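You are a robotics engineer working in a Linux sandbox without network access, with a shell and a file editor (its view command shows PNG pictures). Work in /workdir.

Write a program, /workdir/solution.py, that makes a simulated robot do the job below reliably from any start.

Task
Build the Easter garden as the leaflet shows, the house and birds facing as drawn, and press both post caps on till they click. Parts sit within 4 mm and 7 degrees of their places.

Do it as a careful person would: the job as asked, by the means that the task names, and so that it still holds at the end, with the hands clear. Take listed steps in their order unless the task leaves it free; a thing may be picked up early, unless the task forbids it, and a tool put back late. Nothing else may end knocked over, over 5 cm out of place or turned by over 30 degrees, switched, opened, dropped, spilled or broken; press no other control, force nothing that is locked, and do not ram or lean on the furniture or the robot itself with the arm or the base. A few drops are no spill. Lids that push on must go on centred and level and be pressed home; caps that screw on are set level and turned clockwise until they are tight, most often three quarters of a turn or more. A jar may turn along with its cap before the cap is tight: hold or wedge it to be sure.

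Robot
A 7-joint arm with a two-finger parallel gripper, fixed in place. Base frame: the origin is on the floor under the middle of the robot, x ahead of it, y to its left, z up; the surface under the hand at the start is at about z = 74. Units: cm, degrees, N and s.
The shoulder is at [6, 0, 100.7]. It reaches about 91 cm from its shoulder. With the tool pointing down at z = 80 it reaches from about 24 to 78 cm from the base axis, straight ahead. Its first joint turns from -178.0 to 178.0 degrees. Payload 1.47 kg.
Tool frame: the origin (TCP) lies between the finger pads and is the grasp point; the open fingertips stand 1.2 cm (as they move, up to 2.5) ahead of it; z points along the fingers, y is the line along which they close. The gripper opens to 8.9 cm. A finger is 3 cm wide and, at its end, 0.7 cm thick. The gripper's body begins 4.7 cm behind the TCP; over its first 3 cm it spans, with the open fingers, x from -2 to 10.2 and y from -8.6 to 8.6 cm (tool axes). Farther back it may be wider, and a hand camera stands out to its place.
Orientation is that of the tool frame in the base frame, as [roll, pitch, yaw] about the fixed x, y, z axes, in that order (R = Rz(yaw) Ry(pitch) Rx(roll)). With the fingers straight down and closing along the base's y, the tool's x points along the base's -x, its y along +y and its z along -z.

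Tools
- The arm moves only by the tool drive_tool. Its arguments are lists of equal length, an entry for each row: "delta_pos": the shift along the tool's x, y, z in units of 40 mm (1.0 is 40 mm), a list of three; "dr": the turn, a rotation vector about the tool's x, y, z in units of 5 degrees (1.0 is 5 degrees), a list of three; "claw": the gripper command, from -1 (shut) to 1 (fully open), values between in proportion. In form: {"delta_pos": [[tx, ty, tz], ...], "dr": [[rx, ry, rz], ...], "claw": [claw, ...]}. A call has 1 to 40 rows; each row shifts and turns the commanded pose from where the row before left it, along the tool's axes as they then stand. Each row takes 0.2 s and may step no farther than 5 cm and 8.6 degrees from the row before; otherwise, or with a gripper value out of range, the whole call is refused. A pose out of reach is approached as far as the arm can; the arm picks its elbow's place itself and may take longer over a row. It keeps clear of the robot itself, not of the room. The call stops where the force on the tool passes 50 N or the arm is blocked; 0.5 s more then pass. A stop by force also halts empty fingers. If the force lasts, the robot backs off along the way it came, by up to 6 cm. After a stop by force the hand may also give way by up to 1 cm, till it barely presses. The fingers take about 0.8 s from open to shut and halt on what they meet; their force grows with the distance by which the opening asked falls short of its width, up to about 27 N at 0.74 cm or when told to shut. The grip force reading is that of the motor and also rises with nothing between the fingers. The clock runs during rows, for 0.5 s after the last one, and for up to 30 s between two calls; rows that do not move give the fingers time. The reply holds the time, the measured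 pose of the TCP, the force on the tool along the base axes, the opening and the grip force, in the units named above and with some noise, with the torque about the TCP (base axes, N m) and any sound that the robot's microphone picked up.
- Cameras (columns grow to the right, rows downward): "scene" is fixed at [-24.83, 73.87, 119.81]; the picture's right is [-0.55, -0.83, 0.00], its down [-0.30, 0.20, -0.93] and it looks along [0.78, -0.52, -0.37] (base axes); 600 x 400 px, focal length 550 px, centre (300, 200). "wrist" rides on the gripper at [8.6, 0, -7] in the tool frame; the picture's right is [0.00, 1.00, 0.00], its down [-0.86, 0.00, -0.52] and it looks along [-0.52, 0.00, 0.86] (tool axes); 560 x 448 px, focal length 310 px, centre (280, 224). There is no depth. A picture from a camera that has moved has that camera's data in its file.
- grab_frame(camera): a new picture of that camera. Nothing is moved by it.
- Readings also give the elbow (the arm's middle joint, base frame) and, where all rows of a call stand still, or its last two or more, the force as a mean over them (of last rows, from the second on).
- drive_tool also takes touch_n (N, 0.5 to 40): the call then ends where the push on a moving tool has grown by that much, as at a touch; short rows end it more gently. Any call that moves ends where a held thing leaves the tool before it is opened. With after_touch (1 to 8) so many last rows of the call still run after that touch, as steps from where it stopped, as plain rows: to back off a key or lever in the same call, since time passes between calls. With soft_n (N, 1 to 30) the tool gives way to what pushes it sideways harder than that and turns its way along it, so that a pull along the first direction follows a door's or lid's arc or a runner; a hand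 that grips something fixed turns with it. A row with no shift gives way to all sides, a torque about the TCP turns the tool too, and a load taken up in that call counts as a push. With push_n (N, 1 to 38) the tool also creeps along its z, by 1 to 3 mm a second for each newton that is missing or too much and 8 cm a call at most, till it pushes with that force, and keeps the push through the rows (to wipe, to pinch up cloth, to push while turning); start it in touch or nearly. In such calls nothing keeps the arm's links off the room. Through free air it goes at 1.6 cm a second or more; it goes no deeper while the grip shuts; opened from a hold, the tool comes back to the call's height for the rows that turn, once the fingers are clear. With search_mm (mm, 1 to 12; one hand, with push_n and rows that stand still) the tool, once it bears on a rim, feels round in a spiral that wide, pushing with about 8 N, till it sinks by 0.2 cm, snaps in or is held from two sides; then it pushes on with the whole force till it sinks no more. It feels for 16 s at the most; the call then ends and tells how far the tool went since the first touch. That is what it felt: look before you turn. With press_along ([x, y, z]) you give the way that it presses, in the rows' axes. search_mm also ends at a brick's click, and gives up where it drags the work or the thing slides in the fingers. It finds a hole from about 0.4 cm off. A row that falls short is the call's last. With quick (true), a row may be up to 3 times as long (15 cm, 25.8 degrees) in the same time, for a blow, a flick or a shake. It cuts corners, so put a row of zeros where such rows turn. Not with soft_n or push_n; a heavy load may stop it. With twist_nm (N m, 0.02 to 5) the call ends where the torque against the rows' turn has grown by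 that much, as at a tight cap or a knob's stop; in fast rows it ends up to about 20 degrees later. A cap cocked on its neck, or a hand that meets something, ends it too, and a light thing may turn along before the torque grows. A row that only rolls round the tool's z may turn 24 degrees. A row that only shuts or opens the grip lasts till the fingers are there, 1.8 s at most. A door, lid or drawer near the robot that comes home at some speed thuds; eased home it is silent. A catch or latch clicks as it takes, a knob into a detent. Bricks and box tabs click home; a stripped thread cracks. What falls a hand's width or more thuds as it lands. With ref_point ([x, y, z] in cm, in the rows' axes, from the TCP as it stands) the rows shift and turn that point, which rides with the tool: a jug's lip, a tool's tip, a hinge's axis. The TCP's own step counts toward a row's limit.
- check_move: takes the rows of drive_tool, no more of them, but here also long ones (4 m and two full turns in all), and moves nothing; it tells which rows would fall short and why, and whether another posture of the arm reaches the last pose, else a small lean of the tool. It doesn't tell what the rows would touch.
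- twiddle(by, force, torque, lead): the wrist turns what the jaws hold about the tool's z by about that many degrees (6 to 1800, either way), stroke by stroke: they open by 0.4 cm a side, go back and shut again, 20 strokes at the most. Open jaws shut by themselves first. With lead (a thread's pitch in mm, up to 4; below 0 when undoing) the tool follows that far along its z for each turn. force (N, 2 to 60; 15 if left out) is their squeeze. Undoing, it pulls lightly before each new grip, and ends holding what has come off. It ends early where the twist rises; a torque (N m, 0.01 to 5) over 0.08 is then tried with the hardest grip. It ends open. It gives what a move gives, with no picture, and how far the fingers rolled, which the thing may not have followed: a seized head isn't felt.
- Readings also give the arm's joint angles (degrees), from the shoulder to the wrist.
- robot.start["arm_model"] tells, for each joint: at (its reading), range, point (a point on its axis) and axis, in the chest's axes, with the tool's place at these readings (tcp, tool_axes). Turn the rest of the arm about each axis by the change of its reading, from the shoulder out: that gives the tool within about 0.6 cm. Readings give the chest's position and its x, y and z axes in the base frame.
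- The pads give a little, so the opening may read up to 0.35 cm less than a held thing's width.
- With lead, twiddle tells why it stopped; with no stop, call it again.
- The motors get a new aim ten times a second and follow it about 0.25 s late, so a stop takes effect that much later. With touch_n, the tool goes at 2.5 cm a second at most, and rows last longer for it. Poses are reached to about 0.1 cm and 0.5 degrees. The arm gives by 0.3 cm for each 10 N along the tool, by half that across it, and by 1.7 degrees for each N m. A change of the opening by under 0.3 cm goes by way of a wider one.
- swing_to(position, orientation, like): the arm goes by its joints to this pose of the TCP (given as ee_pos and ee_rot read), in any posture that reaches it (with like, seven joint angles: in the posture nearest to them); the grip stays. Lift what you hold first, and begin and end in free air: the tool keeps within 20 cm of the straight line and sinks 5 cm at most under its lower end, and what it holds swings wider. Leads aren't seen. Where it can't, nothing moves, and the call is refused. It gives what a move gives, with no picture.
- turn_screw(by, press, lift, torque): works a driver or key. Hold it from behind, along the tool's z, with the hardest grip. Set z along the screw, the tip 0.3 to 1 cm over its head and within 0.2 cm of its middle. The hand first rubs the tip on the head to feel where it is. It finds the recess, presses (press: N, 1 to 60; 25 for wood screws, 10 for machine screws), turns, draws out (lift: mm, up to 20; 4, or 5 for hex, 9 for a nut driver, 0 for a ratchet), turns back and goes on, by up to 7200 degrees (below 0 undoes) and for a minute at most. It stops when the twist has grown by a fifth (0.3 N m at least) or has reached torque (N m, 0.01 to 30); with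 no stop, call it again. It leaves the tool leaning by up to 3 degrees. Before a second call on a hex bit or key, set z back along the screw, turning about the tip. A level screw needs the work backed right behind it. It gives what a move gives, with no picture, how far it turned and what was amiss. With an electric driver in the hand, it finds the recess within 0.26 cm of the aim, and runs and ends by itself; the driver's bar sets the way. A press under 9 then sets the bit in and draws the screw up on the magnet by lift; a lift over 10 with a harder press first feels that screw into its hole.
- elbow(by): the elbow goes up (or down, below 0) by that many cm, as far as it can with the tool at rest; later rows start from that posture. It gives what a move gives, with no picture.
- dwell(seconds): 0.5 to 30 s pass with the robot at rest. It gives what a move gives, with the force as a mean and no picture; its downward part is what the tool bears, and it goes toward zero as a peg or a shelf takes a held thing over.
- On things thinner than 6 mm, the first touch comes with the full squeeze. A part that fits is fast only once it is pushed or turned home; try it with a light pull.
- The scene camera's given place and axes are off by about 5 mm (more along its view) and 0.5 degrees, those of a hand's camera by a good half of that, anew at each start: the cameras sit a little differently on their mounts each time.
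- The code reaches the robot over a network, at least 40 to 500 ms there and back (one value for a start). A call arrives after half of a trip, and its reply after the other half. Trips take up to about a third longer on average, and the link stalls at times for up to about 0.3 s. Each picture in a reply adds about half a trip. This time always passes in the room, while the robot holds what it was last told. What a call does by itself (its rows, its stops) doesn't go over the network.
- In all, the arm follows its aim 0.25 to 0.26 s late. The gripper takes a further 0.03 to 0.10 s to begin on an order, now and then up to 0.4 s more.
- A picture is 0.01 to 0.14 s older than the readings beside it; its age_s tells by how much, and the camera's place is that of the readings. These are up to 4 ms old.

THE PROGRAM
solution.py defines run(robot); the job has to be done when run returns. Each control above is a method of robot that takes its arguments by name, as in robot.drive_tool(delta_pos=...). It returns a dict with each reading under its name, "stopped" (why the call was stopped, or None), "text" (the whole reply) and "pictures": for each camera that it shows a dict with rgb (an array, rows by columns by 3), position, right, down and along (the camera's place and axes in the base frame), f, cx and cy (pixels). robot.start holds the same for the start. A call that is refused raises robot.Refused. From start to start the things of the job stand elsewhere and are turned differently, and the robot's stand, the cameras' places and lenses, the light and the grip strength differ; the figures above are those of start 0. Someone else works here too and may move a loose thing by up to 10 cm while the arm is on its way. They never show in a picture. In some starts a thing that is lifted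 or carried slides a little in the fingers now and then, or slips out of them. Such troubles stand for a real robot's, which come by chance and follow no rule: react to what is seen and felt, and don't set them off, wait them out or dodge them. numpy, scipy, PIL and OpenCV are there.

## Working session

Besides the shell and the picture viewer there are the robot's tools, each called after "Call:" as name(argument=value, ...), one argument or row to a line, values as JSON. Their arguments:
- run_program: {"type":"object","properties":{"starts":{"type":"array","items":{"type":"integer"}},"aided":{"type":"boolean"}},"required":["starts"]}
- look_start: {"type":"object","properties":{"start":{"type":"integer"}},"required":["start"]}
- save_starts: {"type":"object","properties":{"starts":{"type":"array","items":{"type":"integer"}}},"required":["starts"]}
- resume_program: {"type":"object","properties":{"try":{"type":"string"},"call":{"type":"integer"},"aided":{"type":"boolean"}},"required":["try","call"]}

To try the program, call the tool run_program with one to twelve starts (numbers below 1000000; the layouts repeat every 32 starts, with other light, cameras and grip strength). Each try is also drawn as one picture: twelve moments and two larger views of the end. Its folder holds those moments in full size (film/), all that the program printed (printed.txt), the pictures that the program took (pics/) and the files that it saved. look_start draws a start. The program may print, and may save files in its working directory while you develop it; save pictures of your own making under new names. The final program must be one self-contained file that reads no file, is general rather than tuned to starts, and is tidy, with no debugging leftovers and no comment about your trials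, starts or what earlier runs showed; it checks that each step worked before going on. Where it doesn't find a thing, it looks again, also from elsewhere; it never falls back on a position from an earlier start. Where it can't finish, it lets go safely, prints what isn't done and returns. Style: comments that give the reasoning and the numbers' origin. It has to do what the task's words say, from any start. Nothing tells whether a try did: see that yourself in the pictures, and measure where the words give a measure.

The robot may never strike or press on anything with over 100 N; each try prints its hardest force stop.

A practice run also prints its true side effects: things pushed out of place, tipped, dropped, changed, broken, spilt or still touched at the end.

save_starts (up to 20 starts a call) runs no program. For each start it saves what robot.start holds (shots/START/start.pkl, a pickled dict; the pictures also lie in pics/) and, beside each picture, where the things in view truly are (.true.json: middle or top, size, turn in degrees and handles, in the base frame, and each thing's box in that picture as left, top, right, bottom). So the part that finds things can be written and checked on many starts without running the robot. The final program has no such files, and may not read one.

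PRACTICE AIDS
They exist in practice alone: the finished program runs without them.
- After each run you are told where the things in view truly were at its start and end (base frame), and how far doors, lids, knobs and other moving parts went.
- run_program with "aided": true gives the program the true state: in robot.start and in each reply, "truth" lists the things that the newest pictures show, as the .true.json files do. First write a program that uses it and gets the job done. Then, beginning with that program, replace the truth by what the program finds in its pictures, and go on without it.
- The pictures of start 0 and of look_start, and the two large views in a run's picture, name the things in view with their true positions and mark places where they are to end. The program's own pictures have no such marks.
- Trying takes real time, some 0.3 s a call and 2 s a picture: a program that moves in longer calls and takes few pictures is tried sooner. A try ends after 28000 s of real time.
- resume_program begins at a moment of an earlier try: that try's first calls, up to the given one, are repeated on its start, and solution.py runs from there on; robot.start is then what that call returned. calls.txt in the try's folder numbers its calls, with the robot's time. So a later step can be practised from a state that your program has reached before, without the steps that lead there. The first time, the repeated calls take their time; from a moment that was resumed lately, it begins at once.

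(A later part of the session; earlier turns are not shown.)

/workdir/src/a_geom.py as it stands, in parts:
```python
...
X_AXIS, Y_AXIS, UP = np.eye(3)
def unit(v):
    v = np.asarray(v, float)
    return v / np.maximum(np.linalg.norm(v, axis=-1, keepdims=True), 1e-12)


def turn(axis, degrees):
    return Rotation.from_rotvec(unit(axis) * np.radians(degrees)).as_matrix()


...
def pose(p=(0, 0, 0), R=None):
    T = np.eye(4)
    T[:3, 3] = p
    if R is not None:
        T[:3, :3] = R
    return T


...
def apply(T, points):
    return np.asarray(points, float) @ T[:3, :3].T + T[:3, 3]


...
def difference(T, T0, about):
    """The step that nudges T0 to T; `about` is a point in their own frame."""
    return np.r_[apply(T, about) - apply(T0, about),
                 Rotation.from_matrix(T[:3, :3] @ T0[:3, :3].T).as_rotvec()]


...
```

View /workdir/v/a.png

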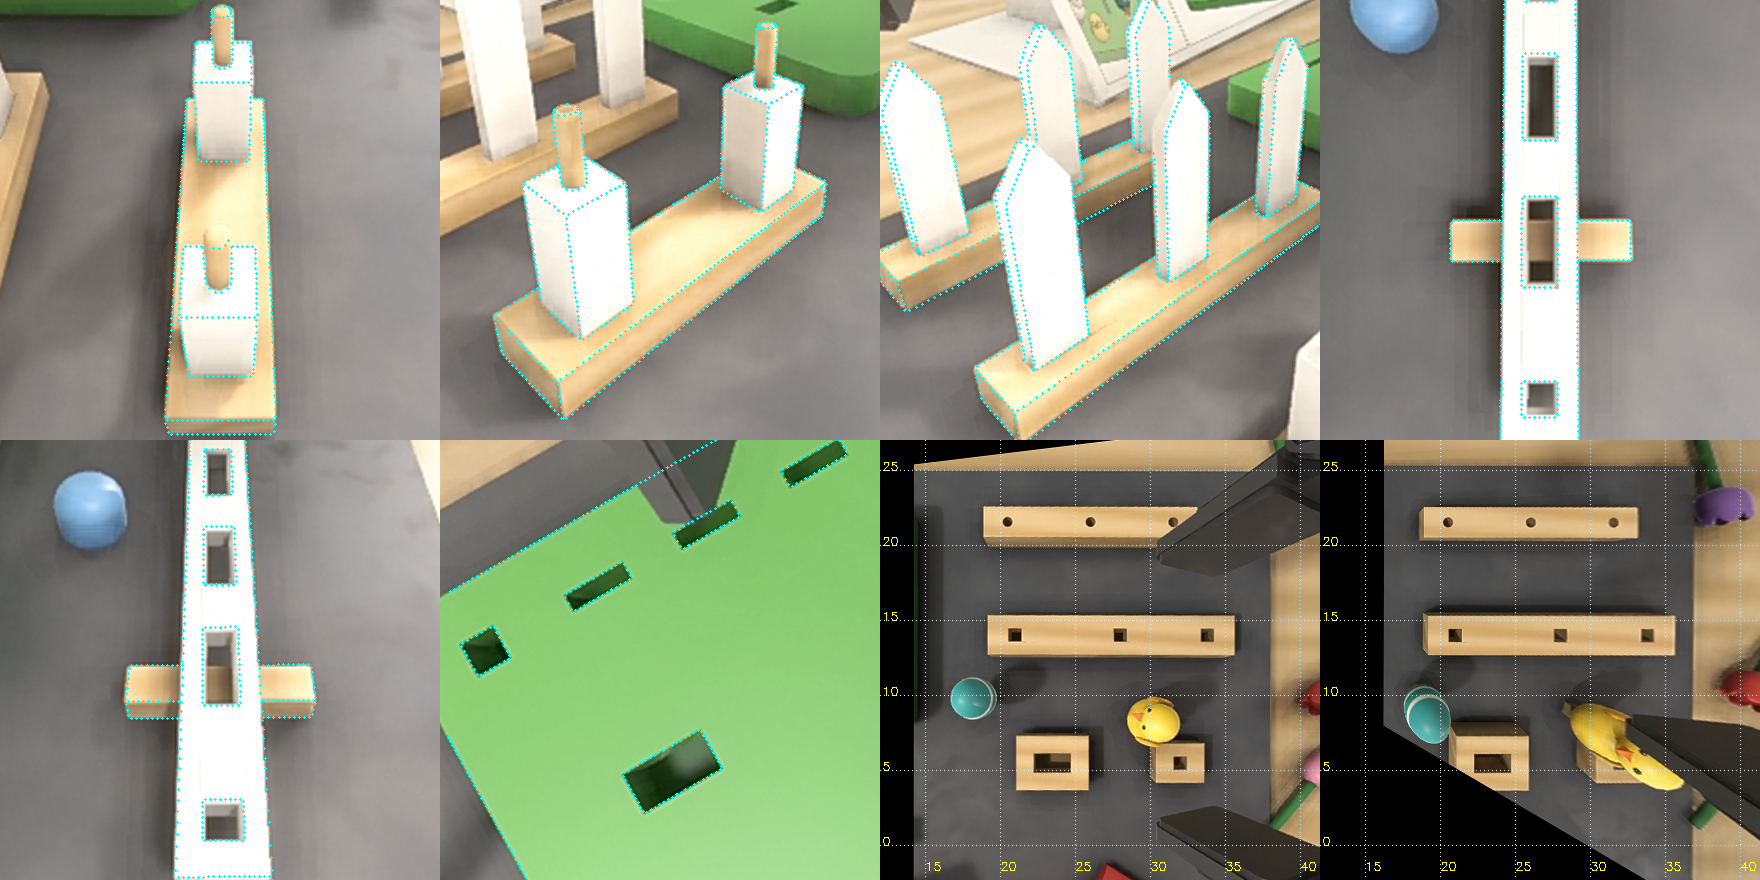

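```bash
cd /workdir
cat > src/c_kin.py <<'EOF'


# ---------------------------------------------------------------------------------------------
# The arm's geometry
# ---------------------------------------------------------------------------------------------

class Kinematics:
    """Forward and inverse kinematics from the arm's own model, for many postures at once."""

    LIMIT_MARGIN = 10.0  # degrees kept free at each joint stop, for the short straight moves

    def __init__(self, start):
        model = start["arm_model"]
        chest = pose(start["chest position"], np.array(start["chest axes"], float).T)
        self.at = np.array(model["at"], float)
        self.low, self.high = (np.array(model["range"], float) + [self.LIMIT_MARGIN, -self.LIMIT_MARGIN]).T
        self.points = apply(chest, model["point"])
        self.axes = unit(model["axis"]) @ chest[:3, :3].T
        self.tool = pose(start["ee_pos"], Rotation.from_euler("xyz", start["ee_rot"], degrees=True).as_matrix())
        self.shoulder = self.points[1]
        self.skews = np.array([np.cross(np.eye(3), a) for a in self.axes])

    def forward(self, q):
        """The tool's poses, and a point on each joint's axis and that axis."""
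        q = np.radians(np.atleast_2d(q) - self.at)
        R, p = np.tile(np.eye(3), (len(q), 1, 1)), np.zeros((len(q), 3))
        points, axes = np.empty((2, len(q), 7, 3))
        for j, K in enumerate(self.skews):
            points[:, j], axes[:, j] = R @ self.points[j] + p, R @ self.axes[j]
            R = R @ (np.eye(3) + np.sin(q[:, j, None, None]) * K + (1 - np.cos(q[:, j, None, None])) * (K @ K))
            p = points[:, j] - R @ self.points[j]
        T = np.tile(np.eye(4), (len(q), 1, 1))
        T[:, :3, :3], T[:, :3, 3] = R @ self.tool[:3, :3], R @ self.tool[:3, 3] + p
        return T, points, axes

    def inverse(self, goals, seeds=None):
        """Postures for tool poses, and whether each is reached.

        Without seeds the search starts with the elbow up and keeps it there as far as the joint
        stops allow; with seeds it stays as near to them as it can, as the arm itself does.
        """
        goals = np.reshape(goals, (-1, 4, 4))
        if seeds is None:
            wrist = goals[:, :3, 3] - 15 * goals[:, :3, 2] - self.shoulder
            q = np.tile([0.0, 10, 0, 110, 0, 70, 0], (len(goals), 1))
            q[:, 0] = np.degrees(np.arctan2(wrist[:, 1], wrist[:, 0]))
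            now = self.forward(q)[0]
            x = (now[:, :3, :3].transpose(0, 2, 1) @ goals[:, :3, :2])
            q[:, 6] = np.degrees(np.arctan2(x[:, 1, 0] - x[:, 0, 1], x[:, 0, 0] + x[:, 1, 1]))
            low, high, rounds = self.low, self.high, 45
        else:
            q = np.array(np.broadcast_to(seeds, (len(goals), 7)), float)
            low, high, rounds = self.low - 0.6 * self.LIMIT_MARGIN, self.high + 0.6 * self.LIMIT_MARGIN, 15
        lever = 20.0  # cm that count as much as a radian
        for k in range(rounds + 1):
            q = np.clip(q, low, high)
            T, points, axes = self.forward(q)
            twist = Rotation.from_matrix(goals[:, :3, :3] @ T[:, :3, :3].transpose(0, 2, 1)).as_rotvec()
            error = np.c_[goals[:, :3, 3] - T[:, :3, 3], lever * twist]
            if k == rounds:
                return q, np.linalg.norm(error, axis=1) < 0.15
            J = np.concatenate([np.cross(axes, T[:, None, :3, 3] - points), lever * axes], 2)
            pull = np.zeros_like(q)
            if seeds is None and k < rounds - 12:
                pull[:, 2], pull[:, 4] = -0.3 * np.radians(q[:, 2]), -0.08 * np.radians(q[:, 4])
            free = np.ones_like(q)
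            for _ in range(2):  # a joint that would pass its stop is left out, and the rest make up for it
                Jf, pf = J * free[:, :, None], pull * free
                rest = error - (pf[:, :, None] * Jf).sum(1)
                step = pf + (Jf @ np.linalg.solve(Jf.transpose(0, 2, 1) @ Jf + 0.5 * np.eye(6), rest[:, :, None]))[..., 0]
                free = free * ~(((q <= low) & (step < 0)) | ((q >= high) & (step > 0)))
            q = q + np.degrees(step) / np.maximum(1, np.abs(step).max(1, keepdims=True) / 0.35)
EOF
cat > dev/t_motion.py <<'EOF'

np.set_printoptions(precision=3,suppress=True,linewidth=200)
F=open('log.txt','w')
def P(*a): print(*a,file=F,flush=True)
def run(robot):
    kin=Kinematics(robot.start); S={'o':robot.start}
    def T(): return pose(S['o']['ee_pos'],Rotation.from_euler('xyz',S['o']['ee_rot'],degrees=True).as_matrix())
    def tool(p,yaw,tilt=0,taz=0): return pose(p,turn(turn(UP,taz)@Y_AXIS,-tilt)@turn(UP,yaw)@np.diag([1.,-1,-1]))
    def swing(G):
        q,ok=kin.inverse(G); t0=S['o']['time']
        try:
            S['o']=o=robot.swing_to(position=G[:3,3].tolist(),orientation=Rotation.from_matrix(G[:3,:3]).as_euler('xyz',degrees=True).tolist(),like=q[0].tolist())
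        except robot.Refused as e: P('refused',q,ok,e); return
        d=difference(T(),G,[0,0,0]); P('swing',G[:3,3],ok,q[0].round(0),(np.array(o['joint angles'])-q[0]).round(1),'err',d[:3],np.degrees(d[3:]).round(2),'t',round(o['time']-t0,1),'fk',(kin.forward(o['joint angles'])[0][0]-T())[:3,3])
    def move(d,n=1,claw=1,w=(0,0,0),tag='',**kw):
        T0=T(); t0=S['o']['time']
        S['o']=o=robot.drive_tool(delta_pos=[(T0[:3,:3].T@d/4/n).tolist()]*n,dr=[(T0[:3,:3].T@w/5/n).tolist()]*n,claw=[claw]*n,**kw)
        e=difference(T(),T0,[0,0,0]); P('move',tag,d,w,n,'err',e[:3]-d,(np.degrees(e[3:])-w).round(2),'z',o['ee_pos'][2],'F',o['force'],o['stopped'],round(o['time']-t0,1),o['finger_gap'],o['grasp_force'])
    for G in (tool((50,-10,92),0),tool((40,10,88),90),tool((40,10,88),-170),tool((50,-45,90),-100,30,-90),tool((60,-50,88),-45,45,-45),tool((50,-20,88),180,45,0),tool((50,-20,88),0,45,0),tool((50,-20,88),90,45,90),tool((25,-10,88),0,-20,0),tool((49,-20,84),90)):
        swing(G)
    P(S['o']['text'])
    move((0,0,0)); move((0,0,0),3)
    for d in (0.03,0.03,0.03,-0.03,-0.03,0.1,0.1,-0.1,-0.1,0.3,-0.3,1,-1):
        move(np.array([d,0,0]))
    for d in (0.03,0.03,-0.03,-0.03,0.1,-0.1,0.3,-0.3,1,-1):
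        move(np.array([0,d,0]))
    for w in (0.2,0.2,-0.2,1,-1): move(np.zeros(3),w=np.array([0,0,w]))
    for d,n in ((-1,1),(-1,5),(-1,10),(1,5),(2,2)): move(np.array([0,0,d]),n)
    move(np.zeros(3),5,claw=-1); move(np.zeros(3),1,claw=-0.5); move(np.zeros(3),1,claw=0);move(np.zeros(3),1,claw=0.5); move(np.zeros(3),1,claw=-1)
    move(np.array([0,0,79.5-T()[2,3]]),3,claw=-1)
    move(np.array([0,0,-1.]),20,claw=-1,touch_n=2); P(S['o']['text'])
    move(np.zeros(3),3,claw=-1); move(np.array([0,0,-.1]),2,claw=-1); move(np.zeros(3),3,claw=-1); move(np.array([0,0,-.2]),2,claw=-1);move(np.zeros(3),3,claw=-1);move(np.zeros(3),3,claw=-1)
    move(np.array([0,0,.5]),2,claw=-1); move(np.array([0,0,-1.]),5,claw=-1,touch_n=2); move(np.array([0,0,.5]),2,claw=-1); move(np.array([0,0,-1.]),40,claw=-1,touch_n=1.2)
    move(np.array([0,0,5]),2,claw=-1)
    o=robot.check_move(delta_pos=[[0,0,-2],[10,0,0]],dr=[[0,0,0],[0,0,60]],claw=[1,1]); P(o)
EOF
cat src/a_geom.py src/c_kin.py dev/t_motion.py > solution.py
```

```text
(no output)
```

Call:
run_program(
  starts=[4],
)

```text
start 4: the program ran to its end; ended at 94 s after 64 calls; force stops 0; side effects: none; picture: runs/006_start4/film.png
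truly, at the start (base frame, cm): fence picket middle [57.0, 13.5, 78.6], turned -90.0 degrees; fence picket middle [57.0, 8.5, 78.6], turned -90.0 degrees; fence picket middle [57.0, 3.5, 78.6], turned -90.0 degrees; fence picket middle [50.0, 13.5, 78.6], turned -90.0 degrees; fence picket middle [50.0, 8.5, 78.6], turned -90.0 degrees; fence picket middle [50.0, 3.5, 78.6], turned -90.0 degrees; fence post middle [42.5, 11.0, 78.0], turned -90.0 degrees; fence post middle [42.5, 4.5, 78.0], turned -90.0 degrees; fence rail middle [36.0, -17.0, 75.8], turned -90.0 degrees; hen house middle [29.3, -30.9, 78.0], turned -37.0 degrees; hen house roof middle [32.6, -49.4, 76.0], turned -146.0 degrees; wooden tulip middle [53.2, -45.8, 75.3], turned 21.0 degrees; wooden tulip middle [63.7, -48.4, 74.7], turned 167.0 degrees; wooden tulip middle [46.5, -44.0, 75.3], turned 22.0 degrees; wooden hen middle [48.4, -56.6, 77.1], turned -2.0 degrees; peg chick middle [66.0, -41.5, 76.7], turned 42.0 degrees
truly, at the end (base frame, cm): fence picket middle [57.0, 13.5, 78.6], turned -90.0 degrees; fence picket middle [57.0, 8.5, 78.6], turned -90.0 degrees; fence picket middle [57.0, 3.5, 78.6], turned -90.0 degrees; fence picket middle [50.0, 13.5, 78.6], turned -90.0 degrees; fence picket middle [50.0, 8.5, 78.6], turned -90.0 degrees; fence picket middle [50.0, 3.5, 78.6], turned -90.0 degrees; fence post middle [42.5, 11.0, 78.0], turned -90.0 degrees; fence post middle [42.5, 4.5, 78.0], turned -90.0 degrees; fence rail middle [36.0, -17.0, 75.8], turned -90.0 degrees; hen house middle [29.3, -30.9, 78.0], turned -37.0 degrees; hen house roof middle [32.6, -49.4, 76.0], turned -146.0 degrees; wooden tulip middle [53.2, -45.8, 75.3], turned 21.0 degrees; wooden tulip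 middle [63.7, -48.4, 74.7], turned 167.0 degrees; wooden tulip middle [46.5, -44.0, 75.3], turned 22.0 degrees; wooden hen middle [48.4, -56.6, 77.1], turned -2.0 degrees; peg chick middle [66.0, -41.5, 76.7], turned 42.0 degrees
```

```bash
cd /workdir; cat $(ls -d runs/* | tail -1)/log.txt | cut -c1-420 | sed 's/  */ /g'
```

```text
swing [ 50. -10. 92.] [ True] [-13. -0. -0. 125. 0. 55. -13.] [-7.4 -0.3 7.5 0.3 0.1 -0.2 -0.3] err [-0.06 0.01 0.05] [-0.1 -0.2 0.2] t 3.7 fk [ 0.002 0.064 -0.016]
swing [40. 10. 88.] [ True] [ 16. -15. -0. 148. 0. 47. -74.] [-0.5 -0.1 0.6 0.2 0.2 -0.1 -0.1] err [0. 0.02 0.03] [-0. -0.1 0. ] t 2.0 fk [-0.049 -0.002 -0.047]
swing [40. 10. 88.] [ True] [ 45. -17. -29. 148. -11. 48. -165.] [-1.3 -0.1 1.2 0.2 0.5 -0.2 -0.6] err [-0.05 0.01 0.06] [ 0.12 -0.08 0.1 ] t 2.6 fk [ 0.056 -0.008 0.016]
swing [ 50. -45. 90.] [ True] [-36. 23. -5. 105. -36. 37. 86.] [ 2.3 0.2 -2.6 -0.1 1.5 -0.2 -0.9] err [ 0.04 0.02 -0.01] [ 0.04 0.19 -0.1 ] t 5.7 fk [-0.024 -0.053 -0.016]
swing [ 60. -50. 88.] [ True] [-39. 38. -4. 100. -2. -3. 6.] [ 0.2 -0. 0. -0.1 0.9 0.4 -0.8] err [0.02 0.05 0.04] [0.14 0.14 0. ] t 2.4 fk [ 0.074 0.048 -0.009]
swing [ 50. -20. 88.] [ True] [-25. -1. -0. 142. 102. 18. 60.] [-1.9 0. 1.9 0. 0.2 -0. 0.1] err [-0.02 0.04 0.02] [ 0.14 -0. -0.26] t 2.8 fk [ 0.023 0.004 -0.036]
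swing [ 50. -20. 88.] [ True] [ -25. -1. -0. 142. 102. 18. -120.] [-1.1 -0. 0.9 0. 0.1 0.2 -0.1] err [-0.04 -0.04 -0.01] [ 0.14 -0.1 0.04] t 4.3 fk [0.015 0.003 0.013]
swing [ 50. -20. 88.] [ True] [ -43. 30. 3. 96. 31. 87. -141.] [-0.6 -0.3 0.7 0.5 -0.2 -0.6 0.2] err [-0.01 -0.02 -0.05] [-0.1 -0.14 -0.34] t 2.2 fk [0.013 0.039 0.029]
swing [ 25. -10. 88.] [ True] [-22. -29. 1. 157. -7. 71. -17.] [-0.2 0. 0.4 -0. 0.2 -0. 0.1] err [ 0. 0.02 -0.02] [-0.09 0.1 -0.17] t 3.2 fk [0.033 0.039 0.005]
swing [ 49. -20. 84.] [ True] [ -25. 11. 0. 126. 0. 43. -115.] [ 1.7 -0. -1.7 0.1 0.5 -0.1 -0.4] err [-0.01 0.01 -0.03] [0. 0. 0.] t 2.7 fk [-0.009 0.001 0.014]
time: 31.6
ee_pos: [48.99, -19.99, 83.97]
ee_rot: [-180.0, 0.0, 90.0]
force: [0.2, 0.1, -0.5]
torque: [-0.01, -0.01, 0.0]
finger_gap: 8.91
grasp_force: 0.0
joint angles: [-23.3, 11.1, -1.7, 125.9, 0.5, 43.0, -115.3]
elbow: [15.77, -4.55, 128.41]
chest position: [0.0, 0.0, 100.7]
chest axes: [[1.0, 0.0, 0.0], [0.0, 1.0, 0.0], [0.0, 0.0, 1.0]]
move (0, 0, 0) (0, 0, 0) 1 err [ 0.01 -0.01 0. ] [-0.1 0. -0.1] z 83.97 F [0.0, 0.0, -0.2] None 0.9 8.91 0.0
move (0, 0, 0) (0, 0, 0) 3 err [0. 0. 0.] [ 0.1 -0. 0. ] z 83.97 F [-0.5, 0.6, -0.5] None 1.2 8.91 0.0
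move [0.03 0. 0. ] (0, 0, 0) 1 err [0.04 0.04 0.03] [0. 0. 0.] z 84.0 F [-0.2, -0.5, -0.7] None 0.8 8.91 0.1
move [0.03 0. 0. ] (0, 0, 0) 1 err [ 0.02 0. -0.09] [0. 0. 0.] z 83.91 F [-0.2, -0.2, 0.0] None 0.8 8.91 0.1
move [0.03 0. 0. ] (0, 0, 0) 1 err [-0.04 0. 0. ] [0. 0. 0.] z 83.91 F [1.2, 0.0, 0.1] None 0.8 8.91 0.1
move [-0.03 0. 0. ] (0, 0, 0) 1 err [-0. -0.02 0.1 ] [-0.1 0. -0. ] z 84.01 F [0.2, -0.3, 0.2] None 0.8 8.91 0.0
move [-0.03 0. 0. ] (0, 0, 0) 1 err [ 0.04 0. -0.01] [0. 0. 0.] z 84.0 F [-0.9, -0.1, -0.2] None 0.8 8.91 0.1
move [0.1 0. 0. ] (0, 0, 0) 1 err [-0.11 0. 0. ] [ 0.1 -0. 0. ] z 84.0 F [-0.2, 0.0, 0.3] None 0.8 8.91 0.0
move [0.1 0. 0. ] (0, 0, 0) 1 err [ 0.05 -0.03 0. ] [0. 0. 0.] z 84.0 F [-0.2, 0.7, 0.3] None 0.9 8.91 0.0
move [-0.1 0. 0. ] (0, 0, 0) 1 err [-0.02 0.02 0. ] [-0.1 0. -0. ] z 84.0 F [-0.6, -0.3, -0.7] None 0.8 8.91 0.1
move [-0.1 0. 0. ] (0, 0, 0) 1 err [0.11 0. 0. ] [ 0.1 -0. 0. ] z 84.0 F [-0.2, -0.5, 0.0] None 0.8 8.91 0.1
move [0.3 0. 0. ] (0, 0, 0) 1 err [-0.04 0.01 0.06] [0. 0. 0.] z 84.06 F [-0.3, 0.4, -0.3] None 0.8 8.91 0.1
move [-0.3 0. 0. ] (0, 0, 0) 1 err [-0.03 -0.05 -0.09] [-0.1 -0.1 0. ] z 83.97 F [-0.8, -0.1, 0.1] None 0.8 8.91 0.1
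move [1 0 0] (0, 0, 0) 1 err [-0.01 0.06 -0.03] [ 0.1 0.1 -0. ] z 83.94 F [-0.5, -0.2, -0.2] None 0.8 8.91 0.1
move [-1 0 0] (0, 0, 0) 1 err [ 0.04 0.03 -0.08] [-0.1 -0.1 0. ] z 83.86 F [-0.4, 0.5, -0.1] None 0.8 8.91 0.0
move [0. 0.03 0. ] (0, 0, 0) 1 err [ 0. -0.03 0.01] [ 0. 0.1 -0. ] z 83.87 F [0.2, 0.2, -0.7] None 1.0 8.91 0.1
move [0. 0.03 0. ] (0, 0, 0) 1 err [0.02 0.08 0.09] [ 0.1 -0. 0. ] z 83.96 F [-0.6, 0.1, 0.6] None 0.8 8.91 0.1
move [ 0. -0.03 0. ] (0, 0, 0) 1 err [ 0. -0.13 -0.04] [0. 0. 0.] z 83.92 F [-1.0, 0.1, 0.0] None 0.8 8.91 0.0
move [ 0. -0.03 0. ] (0, 0, 0) 1 err [0.01 0.03 0. ] [-0.1 0. -0. ] z 83.92 F [-0.3, 0.6, -0.4] None 0.8 8.91 0.0
move [0. 0.1 0. ] (0, 0, 0) 1 err [-0.01 -0.1 0. ] [ 0.1 -0. 0. ] z 83.92 F [-0.3, -0.3, -0.1] None 0.8 8.91 0.0
move [ 0. -0.1 0. ] (0, 0, 0) 1 err [-0.1 0.05 0.09] [0. 0. 0.] z 84.01 F [0.3, 0.3, 0.1] None 0.8 8.91 0.2
move [0. 0.3 0. ] (0, 0, 0) 1 err [ 0. -0.04 -0.08] [-0.1 -0.1 0. ] z 83.93 F [-0.1, 0.0, 0.4] None 0.8 8.91 0.0
move [ 0. -0.3 0. ] (0, 0, 0) 1 err [ 0.02 -0.07 0.04] [ 0.1 0.1 -0. ] z 83.97 F [-0.3, -0.4, -0.3] None 0.9 8.91 0.0
move [0 1 0] (0, 0, 0) 1 err [ 0.02 0.02 -0.03] [-0.1 0. -0. ] z 83.94 F [0.9, 0.9, -0.4] None 0.8 8.91 0.1
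move [ 0 -1 0] (0, 0, 0) 1 err [ 0.03 0.11 -0.01] [ 0.1 -0. 0. ] z 83.93 F [0.9, 0.4, 0.0] None 0.8 8.91 0.2
move [0. 0. 0.] [0. 0. 0.2] 1 err [-0.1 -0.05 0.01] [-0.1 0. -0.2] z 83.94 F [-0.4, -0.5, -0.3] None 0.8 8.91 0.0
move [0. 0. 0.] [0. 0. 0.2] 1 err [0. 0. 0.] [0.1 0. 0.3] z 83.94 F [0.3, 0.2, -0.1] None 0.8 8.91 0.1
move [0. 0. 0.] [ 0. 0. -0.2] 1 err [0. 0.01 0. ] [0. 0. 0.2] z 83.94 F [-0.7, -0.8, 0.4] None 0.8 8.91 0.1
move [0. 0. 0.] [0 0 1] 1 err [ 0. -0.01 0. ] [-0.1 -0. -0.2] z 83.94 F [1.1, 0.0, -0.4] None 0.8 8.91 0.0
move [0. 0. 0.] [ 0 0 -1] 1 err [0.11 0.02 0.01] [-0. -0. 0.1] z 83.95 F [0.2, 0.4, -0.4] None 0.8 8.91 0.1
move [ 0 0 -1] (0, 0, 0) 1 err [-0.13 0.05 0.1 ] [ 0.1 -0.1 -0.1] z 83.05 F [-0.7, 0.9, -0.2] None 0.9 8.91 0.1
move [ 0 0 -1] (0, 0, 0) 5 err [ 0.07 -0.06 -0.02] [-0. 0.1 0. ] z 82.03 F [0.9, -0.4, 0.2] None 1.6 8.91 0.1
move [ 0 0 -1] (0, 0, 0) 10 err [-0.07 0.15 0.05] [0. 0. 0.1] z 81.08 F [-0.4, -0.1, 0.2] None 2.6 8.91 0.0
move [0 0 1] (0, 0, 0) 5 err [ 0.1 -0.16 -0.04] [-0.1 -0.1 0. ] z 82.04 F [-0.1, 0.0, -0.2] None 1.6 8.91 0.0
move [0 0 2] (0, 0, 0) 2 err [-0.06 -0.05 -0.16] [0. 0. 0.] z 83.88 F [0.3, 0.1, 0.6] None 1.0 8.91 0.0
move [0. 0. 0.] (0, 0, 0) 5 err [ 0.02 -0.01 0.02] [0. 0. 0.] z 83.9 F [0.5, 0.2, -0.1] None 2.4 0.0 15.4
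move [0. 0. 0.] (0, 0, 0) 1 err [0. 0. 0.] [0. 0. 0.] z 83.9 F [0.7, -0.8, -0.1] None 1.2 2.2 0.0
move [0. 0. 0.] (0, 0, 0) 1 err [0. 0. 0.] [0. 0. 0.] z 83.9 F [0.0, -0.1, 0.2] None 1.3 4.41 0.0
move [0. 0. 0.] (0, 0, 0) 1 err [0. 0. 0.] [0. 0. 0.] z 83.9 F [0.4, 0.3, 0.7] None 1.2 6.69 0.0
move [0. 0. 0.] (0, 0, 0) 1 err [0. 0. 0.] [0. 0. 0.] z 83.9 F [0.4, 0.3, -0.1] None 1.4 0.0 16.6
move [ 0. 0. -4.4] (0, 0, 0) 3 err [ 0. 0.18 -0.1 ] [ 0.1 0. -0.1] z 79.4 F [0.1, -1.2, 1.0] None 1.2 0.0 17.0
move [ 0. 0. -1.] (0, 0, 0) 20 err [0. 0. 0.63] [-0. -0. 0.1] z 79.03 F [-0.7, -0.4, -0.1] stopped in row 15: the force on the tool changed by as much as was asked; the commanded pose now lies on the row's line, as far along as the tool got 3.5 0.0 16.8
time: 76.4
ee_pos: [49.01, -19.95, 79.03]
ee_rot: [179.9, 0.0, 90.3]
force: [-0.7, -0.4, -0.1]
torque: [-0.01, -0.03, -0.02]
finger_gap: 0.0
grasp_force: 16.8
joint angles: [-23.5, 17.2, -1.4, 127.5, 0.7, 35.3, -115.6]
elbow: [18.63, -5.55, 127.05]
joints allow a turn about the tool's z of: [330.0, -100.0]
chest position: [0.0, 0.0, 100.7]
chest axes: [[1.0, 0.0, 0.0], [0.0, 1.0, 0.0], [0.0, 0.0, 1.0]]
stopped in row 15: the force on the tool changed by as much as was asked; the commanded pose now lies on the row's line, as far along as the tool got
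move [0. 0. 0.] (0, 0, 0) 3 err [-0.06 -0.04 -0.02] [-0.1 -0. 0. ] z 79.01 F [-0.5, -1.0, -0.1] None 1.2 0.0 16.6
move [ 0. 0. -0.1] (0, 0, 0) 2 err [ 0.01 -0.01 0.09] [ 0.1 0. -0. ] z 79.0 F [-0.6, -0.2, 2.7] None 1.2 0.0 16.4
move [0. 0. 0.] (0, 0, 0) 3 err [0. 0. 0.] [0. 0. 0.] z 79.0 F [-1.3, -0.1, 2.8] None 1.2 0.0 16.7
move [ 0. 0. -0.2] (0, 0, 0) 2 err [0. 0. 0.2] [0. 0. 0.] z 79.0 F [-2.5, 0.9, 7.3] None 1.0 0.0 16.7
move [0. 0. 0.] (0, 0, 0) 3 err [0. 0. 0.] [0. 0. 0.] z 79.0 F [-3.2, 0.9, 6.6] None 1.2 0.0 17.1
move [0. 0. 0.] (0, 0, 0) 3 err [0. 0. 0.] [0. 0. 0.] z 79.0 F [-2.7, 0.5, 6.8] None 1.2 0.0 16.8
move [0. 0. 0.5] (0, 0, 0) 2 err [-0.04 0. -0.42] [-0.1 0.1 -0. ] z 79.08 F [0.2, -0.6, 0.2] None 1.1 0.0 17.1
move [ 0. 0. -1.] (0, 0, 0) 5 err [0.09 0.01 0.96] [ 0.1 -0.1 0. ] z 79.04 F [0.2, -0.7, 0.6] stopped in row 3: the force on the tool changed by as much as was asked; the commanded pose now lies on the row's line, as far along as the tool got 1.2 0.0 16.7
move [0. 0. 0.5] (0, 0, 0) 2 err [ 0.04 -0.07 0.02] [-0.1 -0. 0. ] z 79.56 F [0.5, 0.3, 0.6] None 1.0 0.0 16.8
move [ 0. 0. -1.] (0, 0, 0) 40 err [ 0. -0.05 0.47] [-0. 0. -0.1] z 79.03 F [-0.8, -0.7, 0.6] stopped in row 28: the force on the tool changed by as much as was asked; the commanded pose now lies on the row's line, as far along as the tool got 6.1 0.0 17.3
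move [0 0 5] (0, 0, 0) 2 err [-0.11 0.01 -0.1 ] [ 0. -0. 0.1] z 83.93 F [-0.3, 0.3, 0.2] None 1.0 0.0 16.0
{'stopped': None, 'text': 'would fall short: row 2 (row 2: joint 7 at its end (1 is at the shoulder); short by 0.8 cm and 7.0 degrees; another posture of the arm reaches the last pose)', 'would fall short': 'row 2 (row 2: joint 7 at its end (1 is at the shoulder); short by 0.8 cm and 7.0 degrees; another posture of the arm reaches the last pose)', 'pictures': {}}
```

```bash
cd /workdir; ls; ls src dev runs; cat src/a_geom.py
```

```text
dev
pics
runs
shots
solution.py
src
start0
v
dev:
base0.py
cal0.py
mont.py
sf1.py
sf2.py
sf3.py
shapefit.py
t_motion.py

runs:
004_start1
005_start22
005_start4
006_start4

src:
a_geom.py
c_kin.py
import itertools

import cv2
import numpy as np
from scipy.optimize import least_squares
from scipy.spatial import ConvexHull, cKDTree
from scipy.spatial.transform import Rotation

# ---------------------------------------------------------------------------------------------
# Poses (4 x 4 matrices, cm) and convex solids
# ---------------------------------------------------------------------------------------------

X_AXIS, Y_AXIS, UP = np.eye(3)


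def unit(v):
    v = np.asarray(v, float)
    return v / np.maximum(np.linalg.norm(v, axis=-1, keepdims=True), 1e-12)


def turn(axis, degrees):
    return Rotation.from_rotvec(unit(axis) * np.radians(degrees)).as_matrix()


def turn_between(a, b):
    """The shortest rotation that takes direction a to direction b."""
    axis = np.cross(a, b)
    if np.linalg.norm(axis) < 1e-9:
        axis = np.cross(a, [0.6, 0.48, 0.64])
    return turn(axis, angle(a, b))


def angle(a, b):
    return np.degrees(np.arccos(np.clip((unit(a) * unit(b)).sum(-1), -1, 1)))


def turn_size(Ra, Rb):
    return np.degrees(np.arccos(np.clip(((Ra * Rb).sum((-1, -2)) - 1) / 2, -1, 1)))


def pose(p=(0, 0, 0), R=None):
    T = np.eye(4)
    T[:3, 3] = p
    if R is not None:
        T[:3, :3] = R
    return T


def inv(T):
    return pose(-T[:3, :3].T @ T[:3, 3], T[:3, :3].T)


def apply(T, points):
    return np.asarray(points, float) @ T[:3, :3].T + T[:3, 3]


def shifted(T, by):
    return pose(T[:3, 3] + by, T[:3, :3])


def nudged(T, step, about):
    """T after the shift step[:3] and the turn step[3:] (radians) about a point."""
    R = Rotation.from_rotvec(step[3:]).as_matrix()
    return pose(about + step[:3] + R @ (T[:3, 3] - about), R @ T[:3, :3])


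def difference(T, T0, about):
    """The step that nudges T0 to T; `about` is a point in their own frame."""
    return np.r_[apply(T, about) - apply(T0, about),
                 Rotation.from_matrix(T[:3, :3] @ T0[:3, :3].T).as_rotvec()]


class Solid:
    """The convex hull of some points, in one paint. A mark is only paint and has no bulk."""

    def __init__(self, points, paint, mark=False):
        self.points = np.asarray(points, float)
        self.paint, self.mark = paint, mark
        hull = ConvexHull(self.points)
        self.triangles, self.normals = hull.simplices, hull.equations[:, :3]
        self.planes = np.unique(hull.equations.round(5), axis=0).astype(np.float32)
        self.middle = (self.points.min(0) + self.points.max(0)) / 2
        self.radius = np.linalg.norm(self.points - self.middle, axis=1).max()
        face, corner = np.nonzero(hull.neighbors > np.arange(len(hull.neighbors))[:, None])
        sides = np.stack([self.normals[face], self.normals[hull.neighbors[face, corner]]], 1)
        ends = np.stack([hull.simplices[face, (corner + k) % 3] for k in (1, 2)], 1)
        bend = angle(sides[:, 0], sides[:, 1])
        self.ends, self.sides, self.sharp = ends[bend > 0.5], sides[bend > 0.5], bend[bend > 0.5] > 50

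    def distance(self, points):
        """Signed distance; beyond an edge or corner it reads too small, which is the safe side."""
        return (points.astype(np.float32) @ self.planes[:, :3].T + self.planes[:, 3]).max(-1)

    def hit(self, origin, rays):
        """How far along each unit ray the solid begins (inf where it is missed)."""
        depth = np.full(len(rays), np.inf)
        to = self.middle - origin
        near = np.nonzero(to @ to - (rays @ to) ** 2 < self.radius ** 2)[0]
        if len(near):
            slope = rays[near].astype(np.float32) @ self.planes[:, :3].T
            slope[slope == 0] = 1e-9
            t = -(self.planes[:, :3] @ origin + self.planes[:, 3]).astype(np.float32) / slope
            enter = np.where(slope < 0, t, -np.inf).max(1)
            leave = np.where(slope > 0, t, np.inf).min(1)
            depth[near] = np.where((enter < leave) & (enter > 0), enter, np.inf)
        return depth


def box(xs, ys, zs):
    return np.array(list(itertools.product(xs, ys, zs)), float)


def block(wide, deep, z0, z1, x=0.0, y=0.0):
    return box((x - wide / 2, x + wide / 2), (y - deep / 2, y + deep / 2), (z0, z1))


def prism(outline_xz, y0, y1):
    return np.array([(x, y, z) for x, z in outline_xz for y in (y0, y1)], float)


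def lathe(profile, x=0.0, y=0.0, sides=20):
    """A turned shape from (radius, z) pairs; the corners stand out by as much as the flats fall short."""
    a = np.arange(sides) * 2 * np.pi / sides
    grow = 2 / (1 + np.cos(np.pi / sides))
    return np.array([(x + grow * r * np.cos(t), y + grow * r * np.sin(t), z)
                     for r, z in profile for t in (a if r > 1e-6 else a[:1])])


def ball(middle, radii, pitch=0.0, sides=20):
    a = np.linspace(0, np.pi, sides // 2 + 1)
    grow = 2 / (1 + np.cos(np.pi / sides))
    round_ = grow * lathe(zip(np.sin(a), np.cos(a)), sides=sides)
    return (round_ * radii) @ turn(Y_AXIS, pitch).T + middle


def cast(solids, origin, rays):
    """For each ray the distance to the first solid and that solid's index (-1 for none)."""
    depths = np.array([s.hit(origin, rays) for s in solids])
    depth = depths.min(0)
    return depth, np.where(np.isfinite(depth), depths.argmin(0), -1)
```

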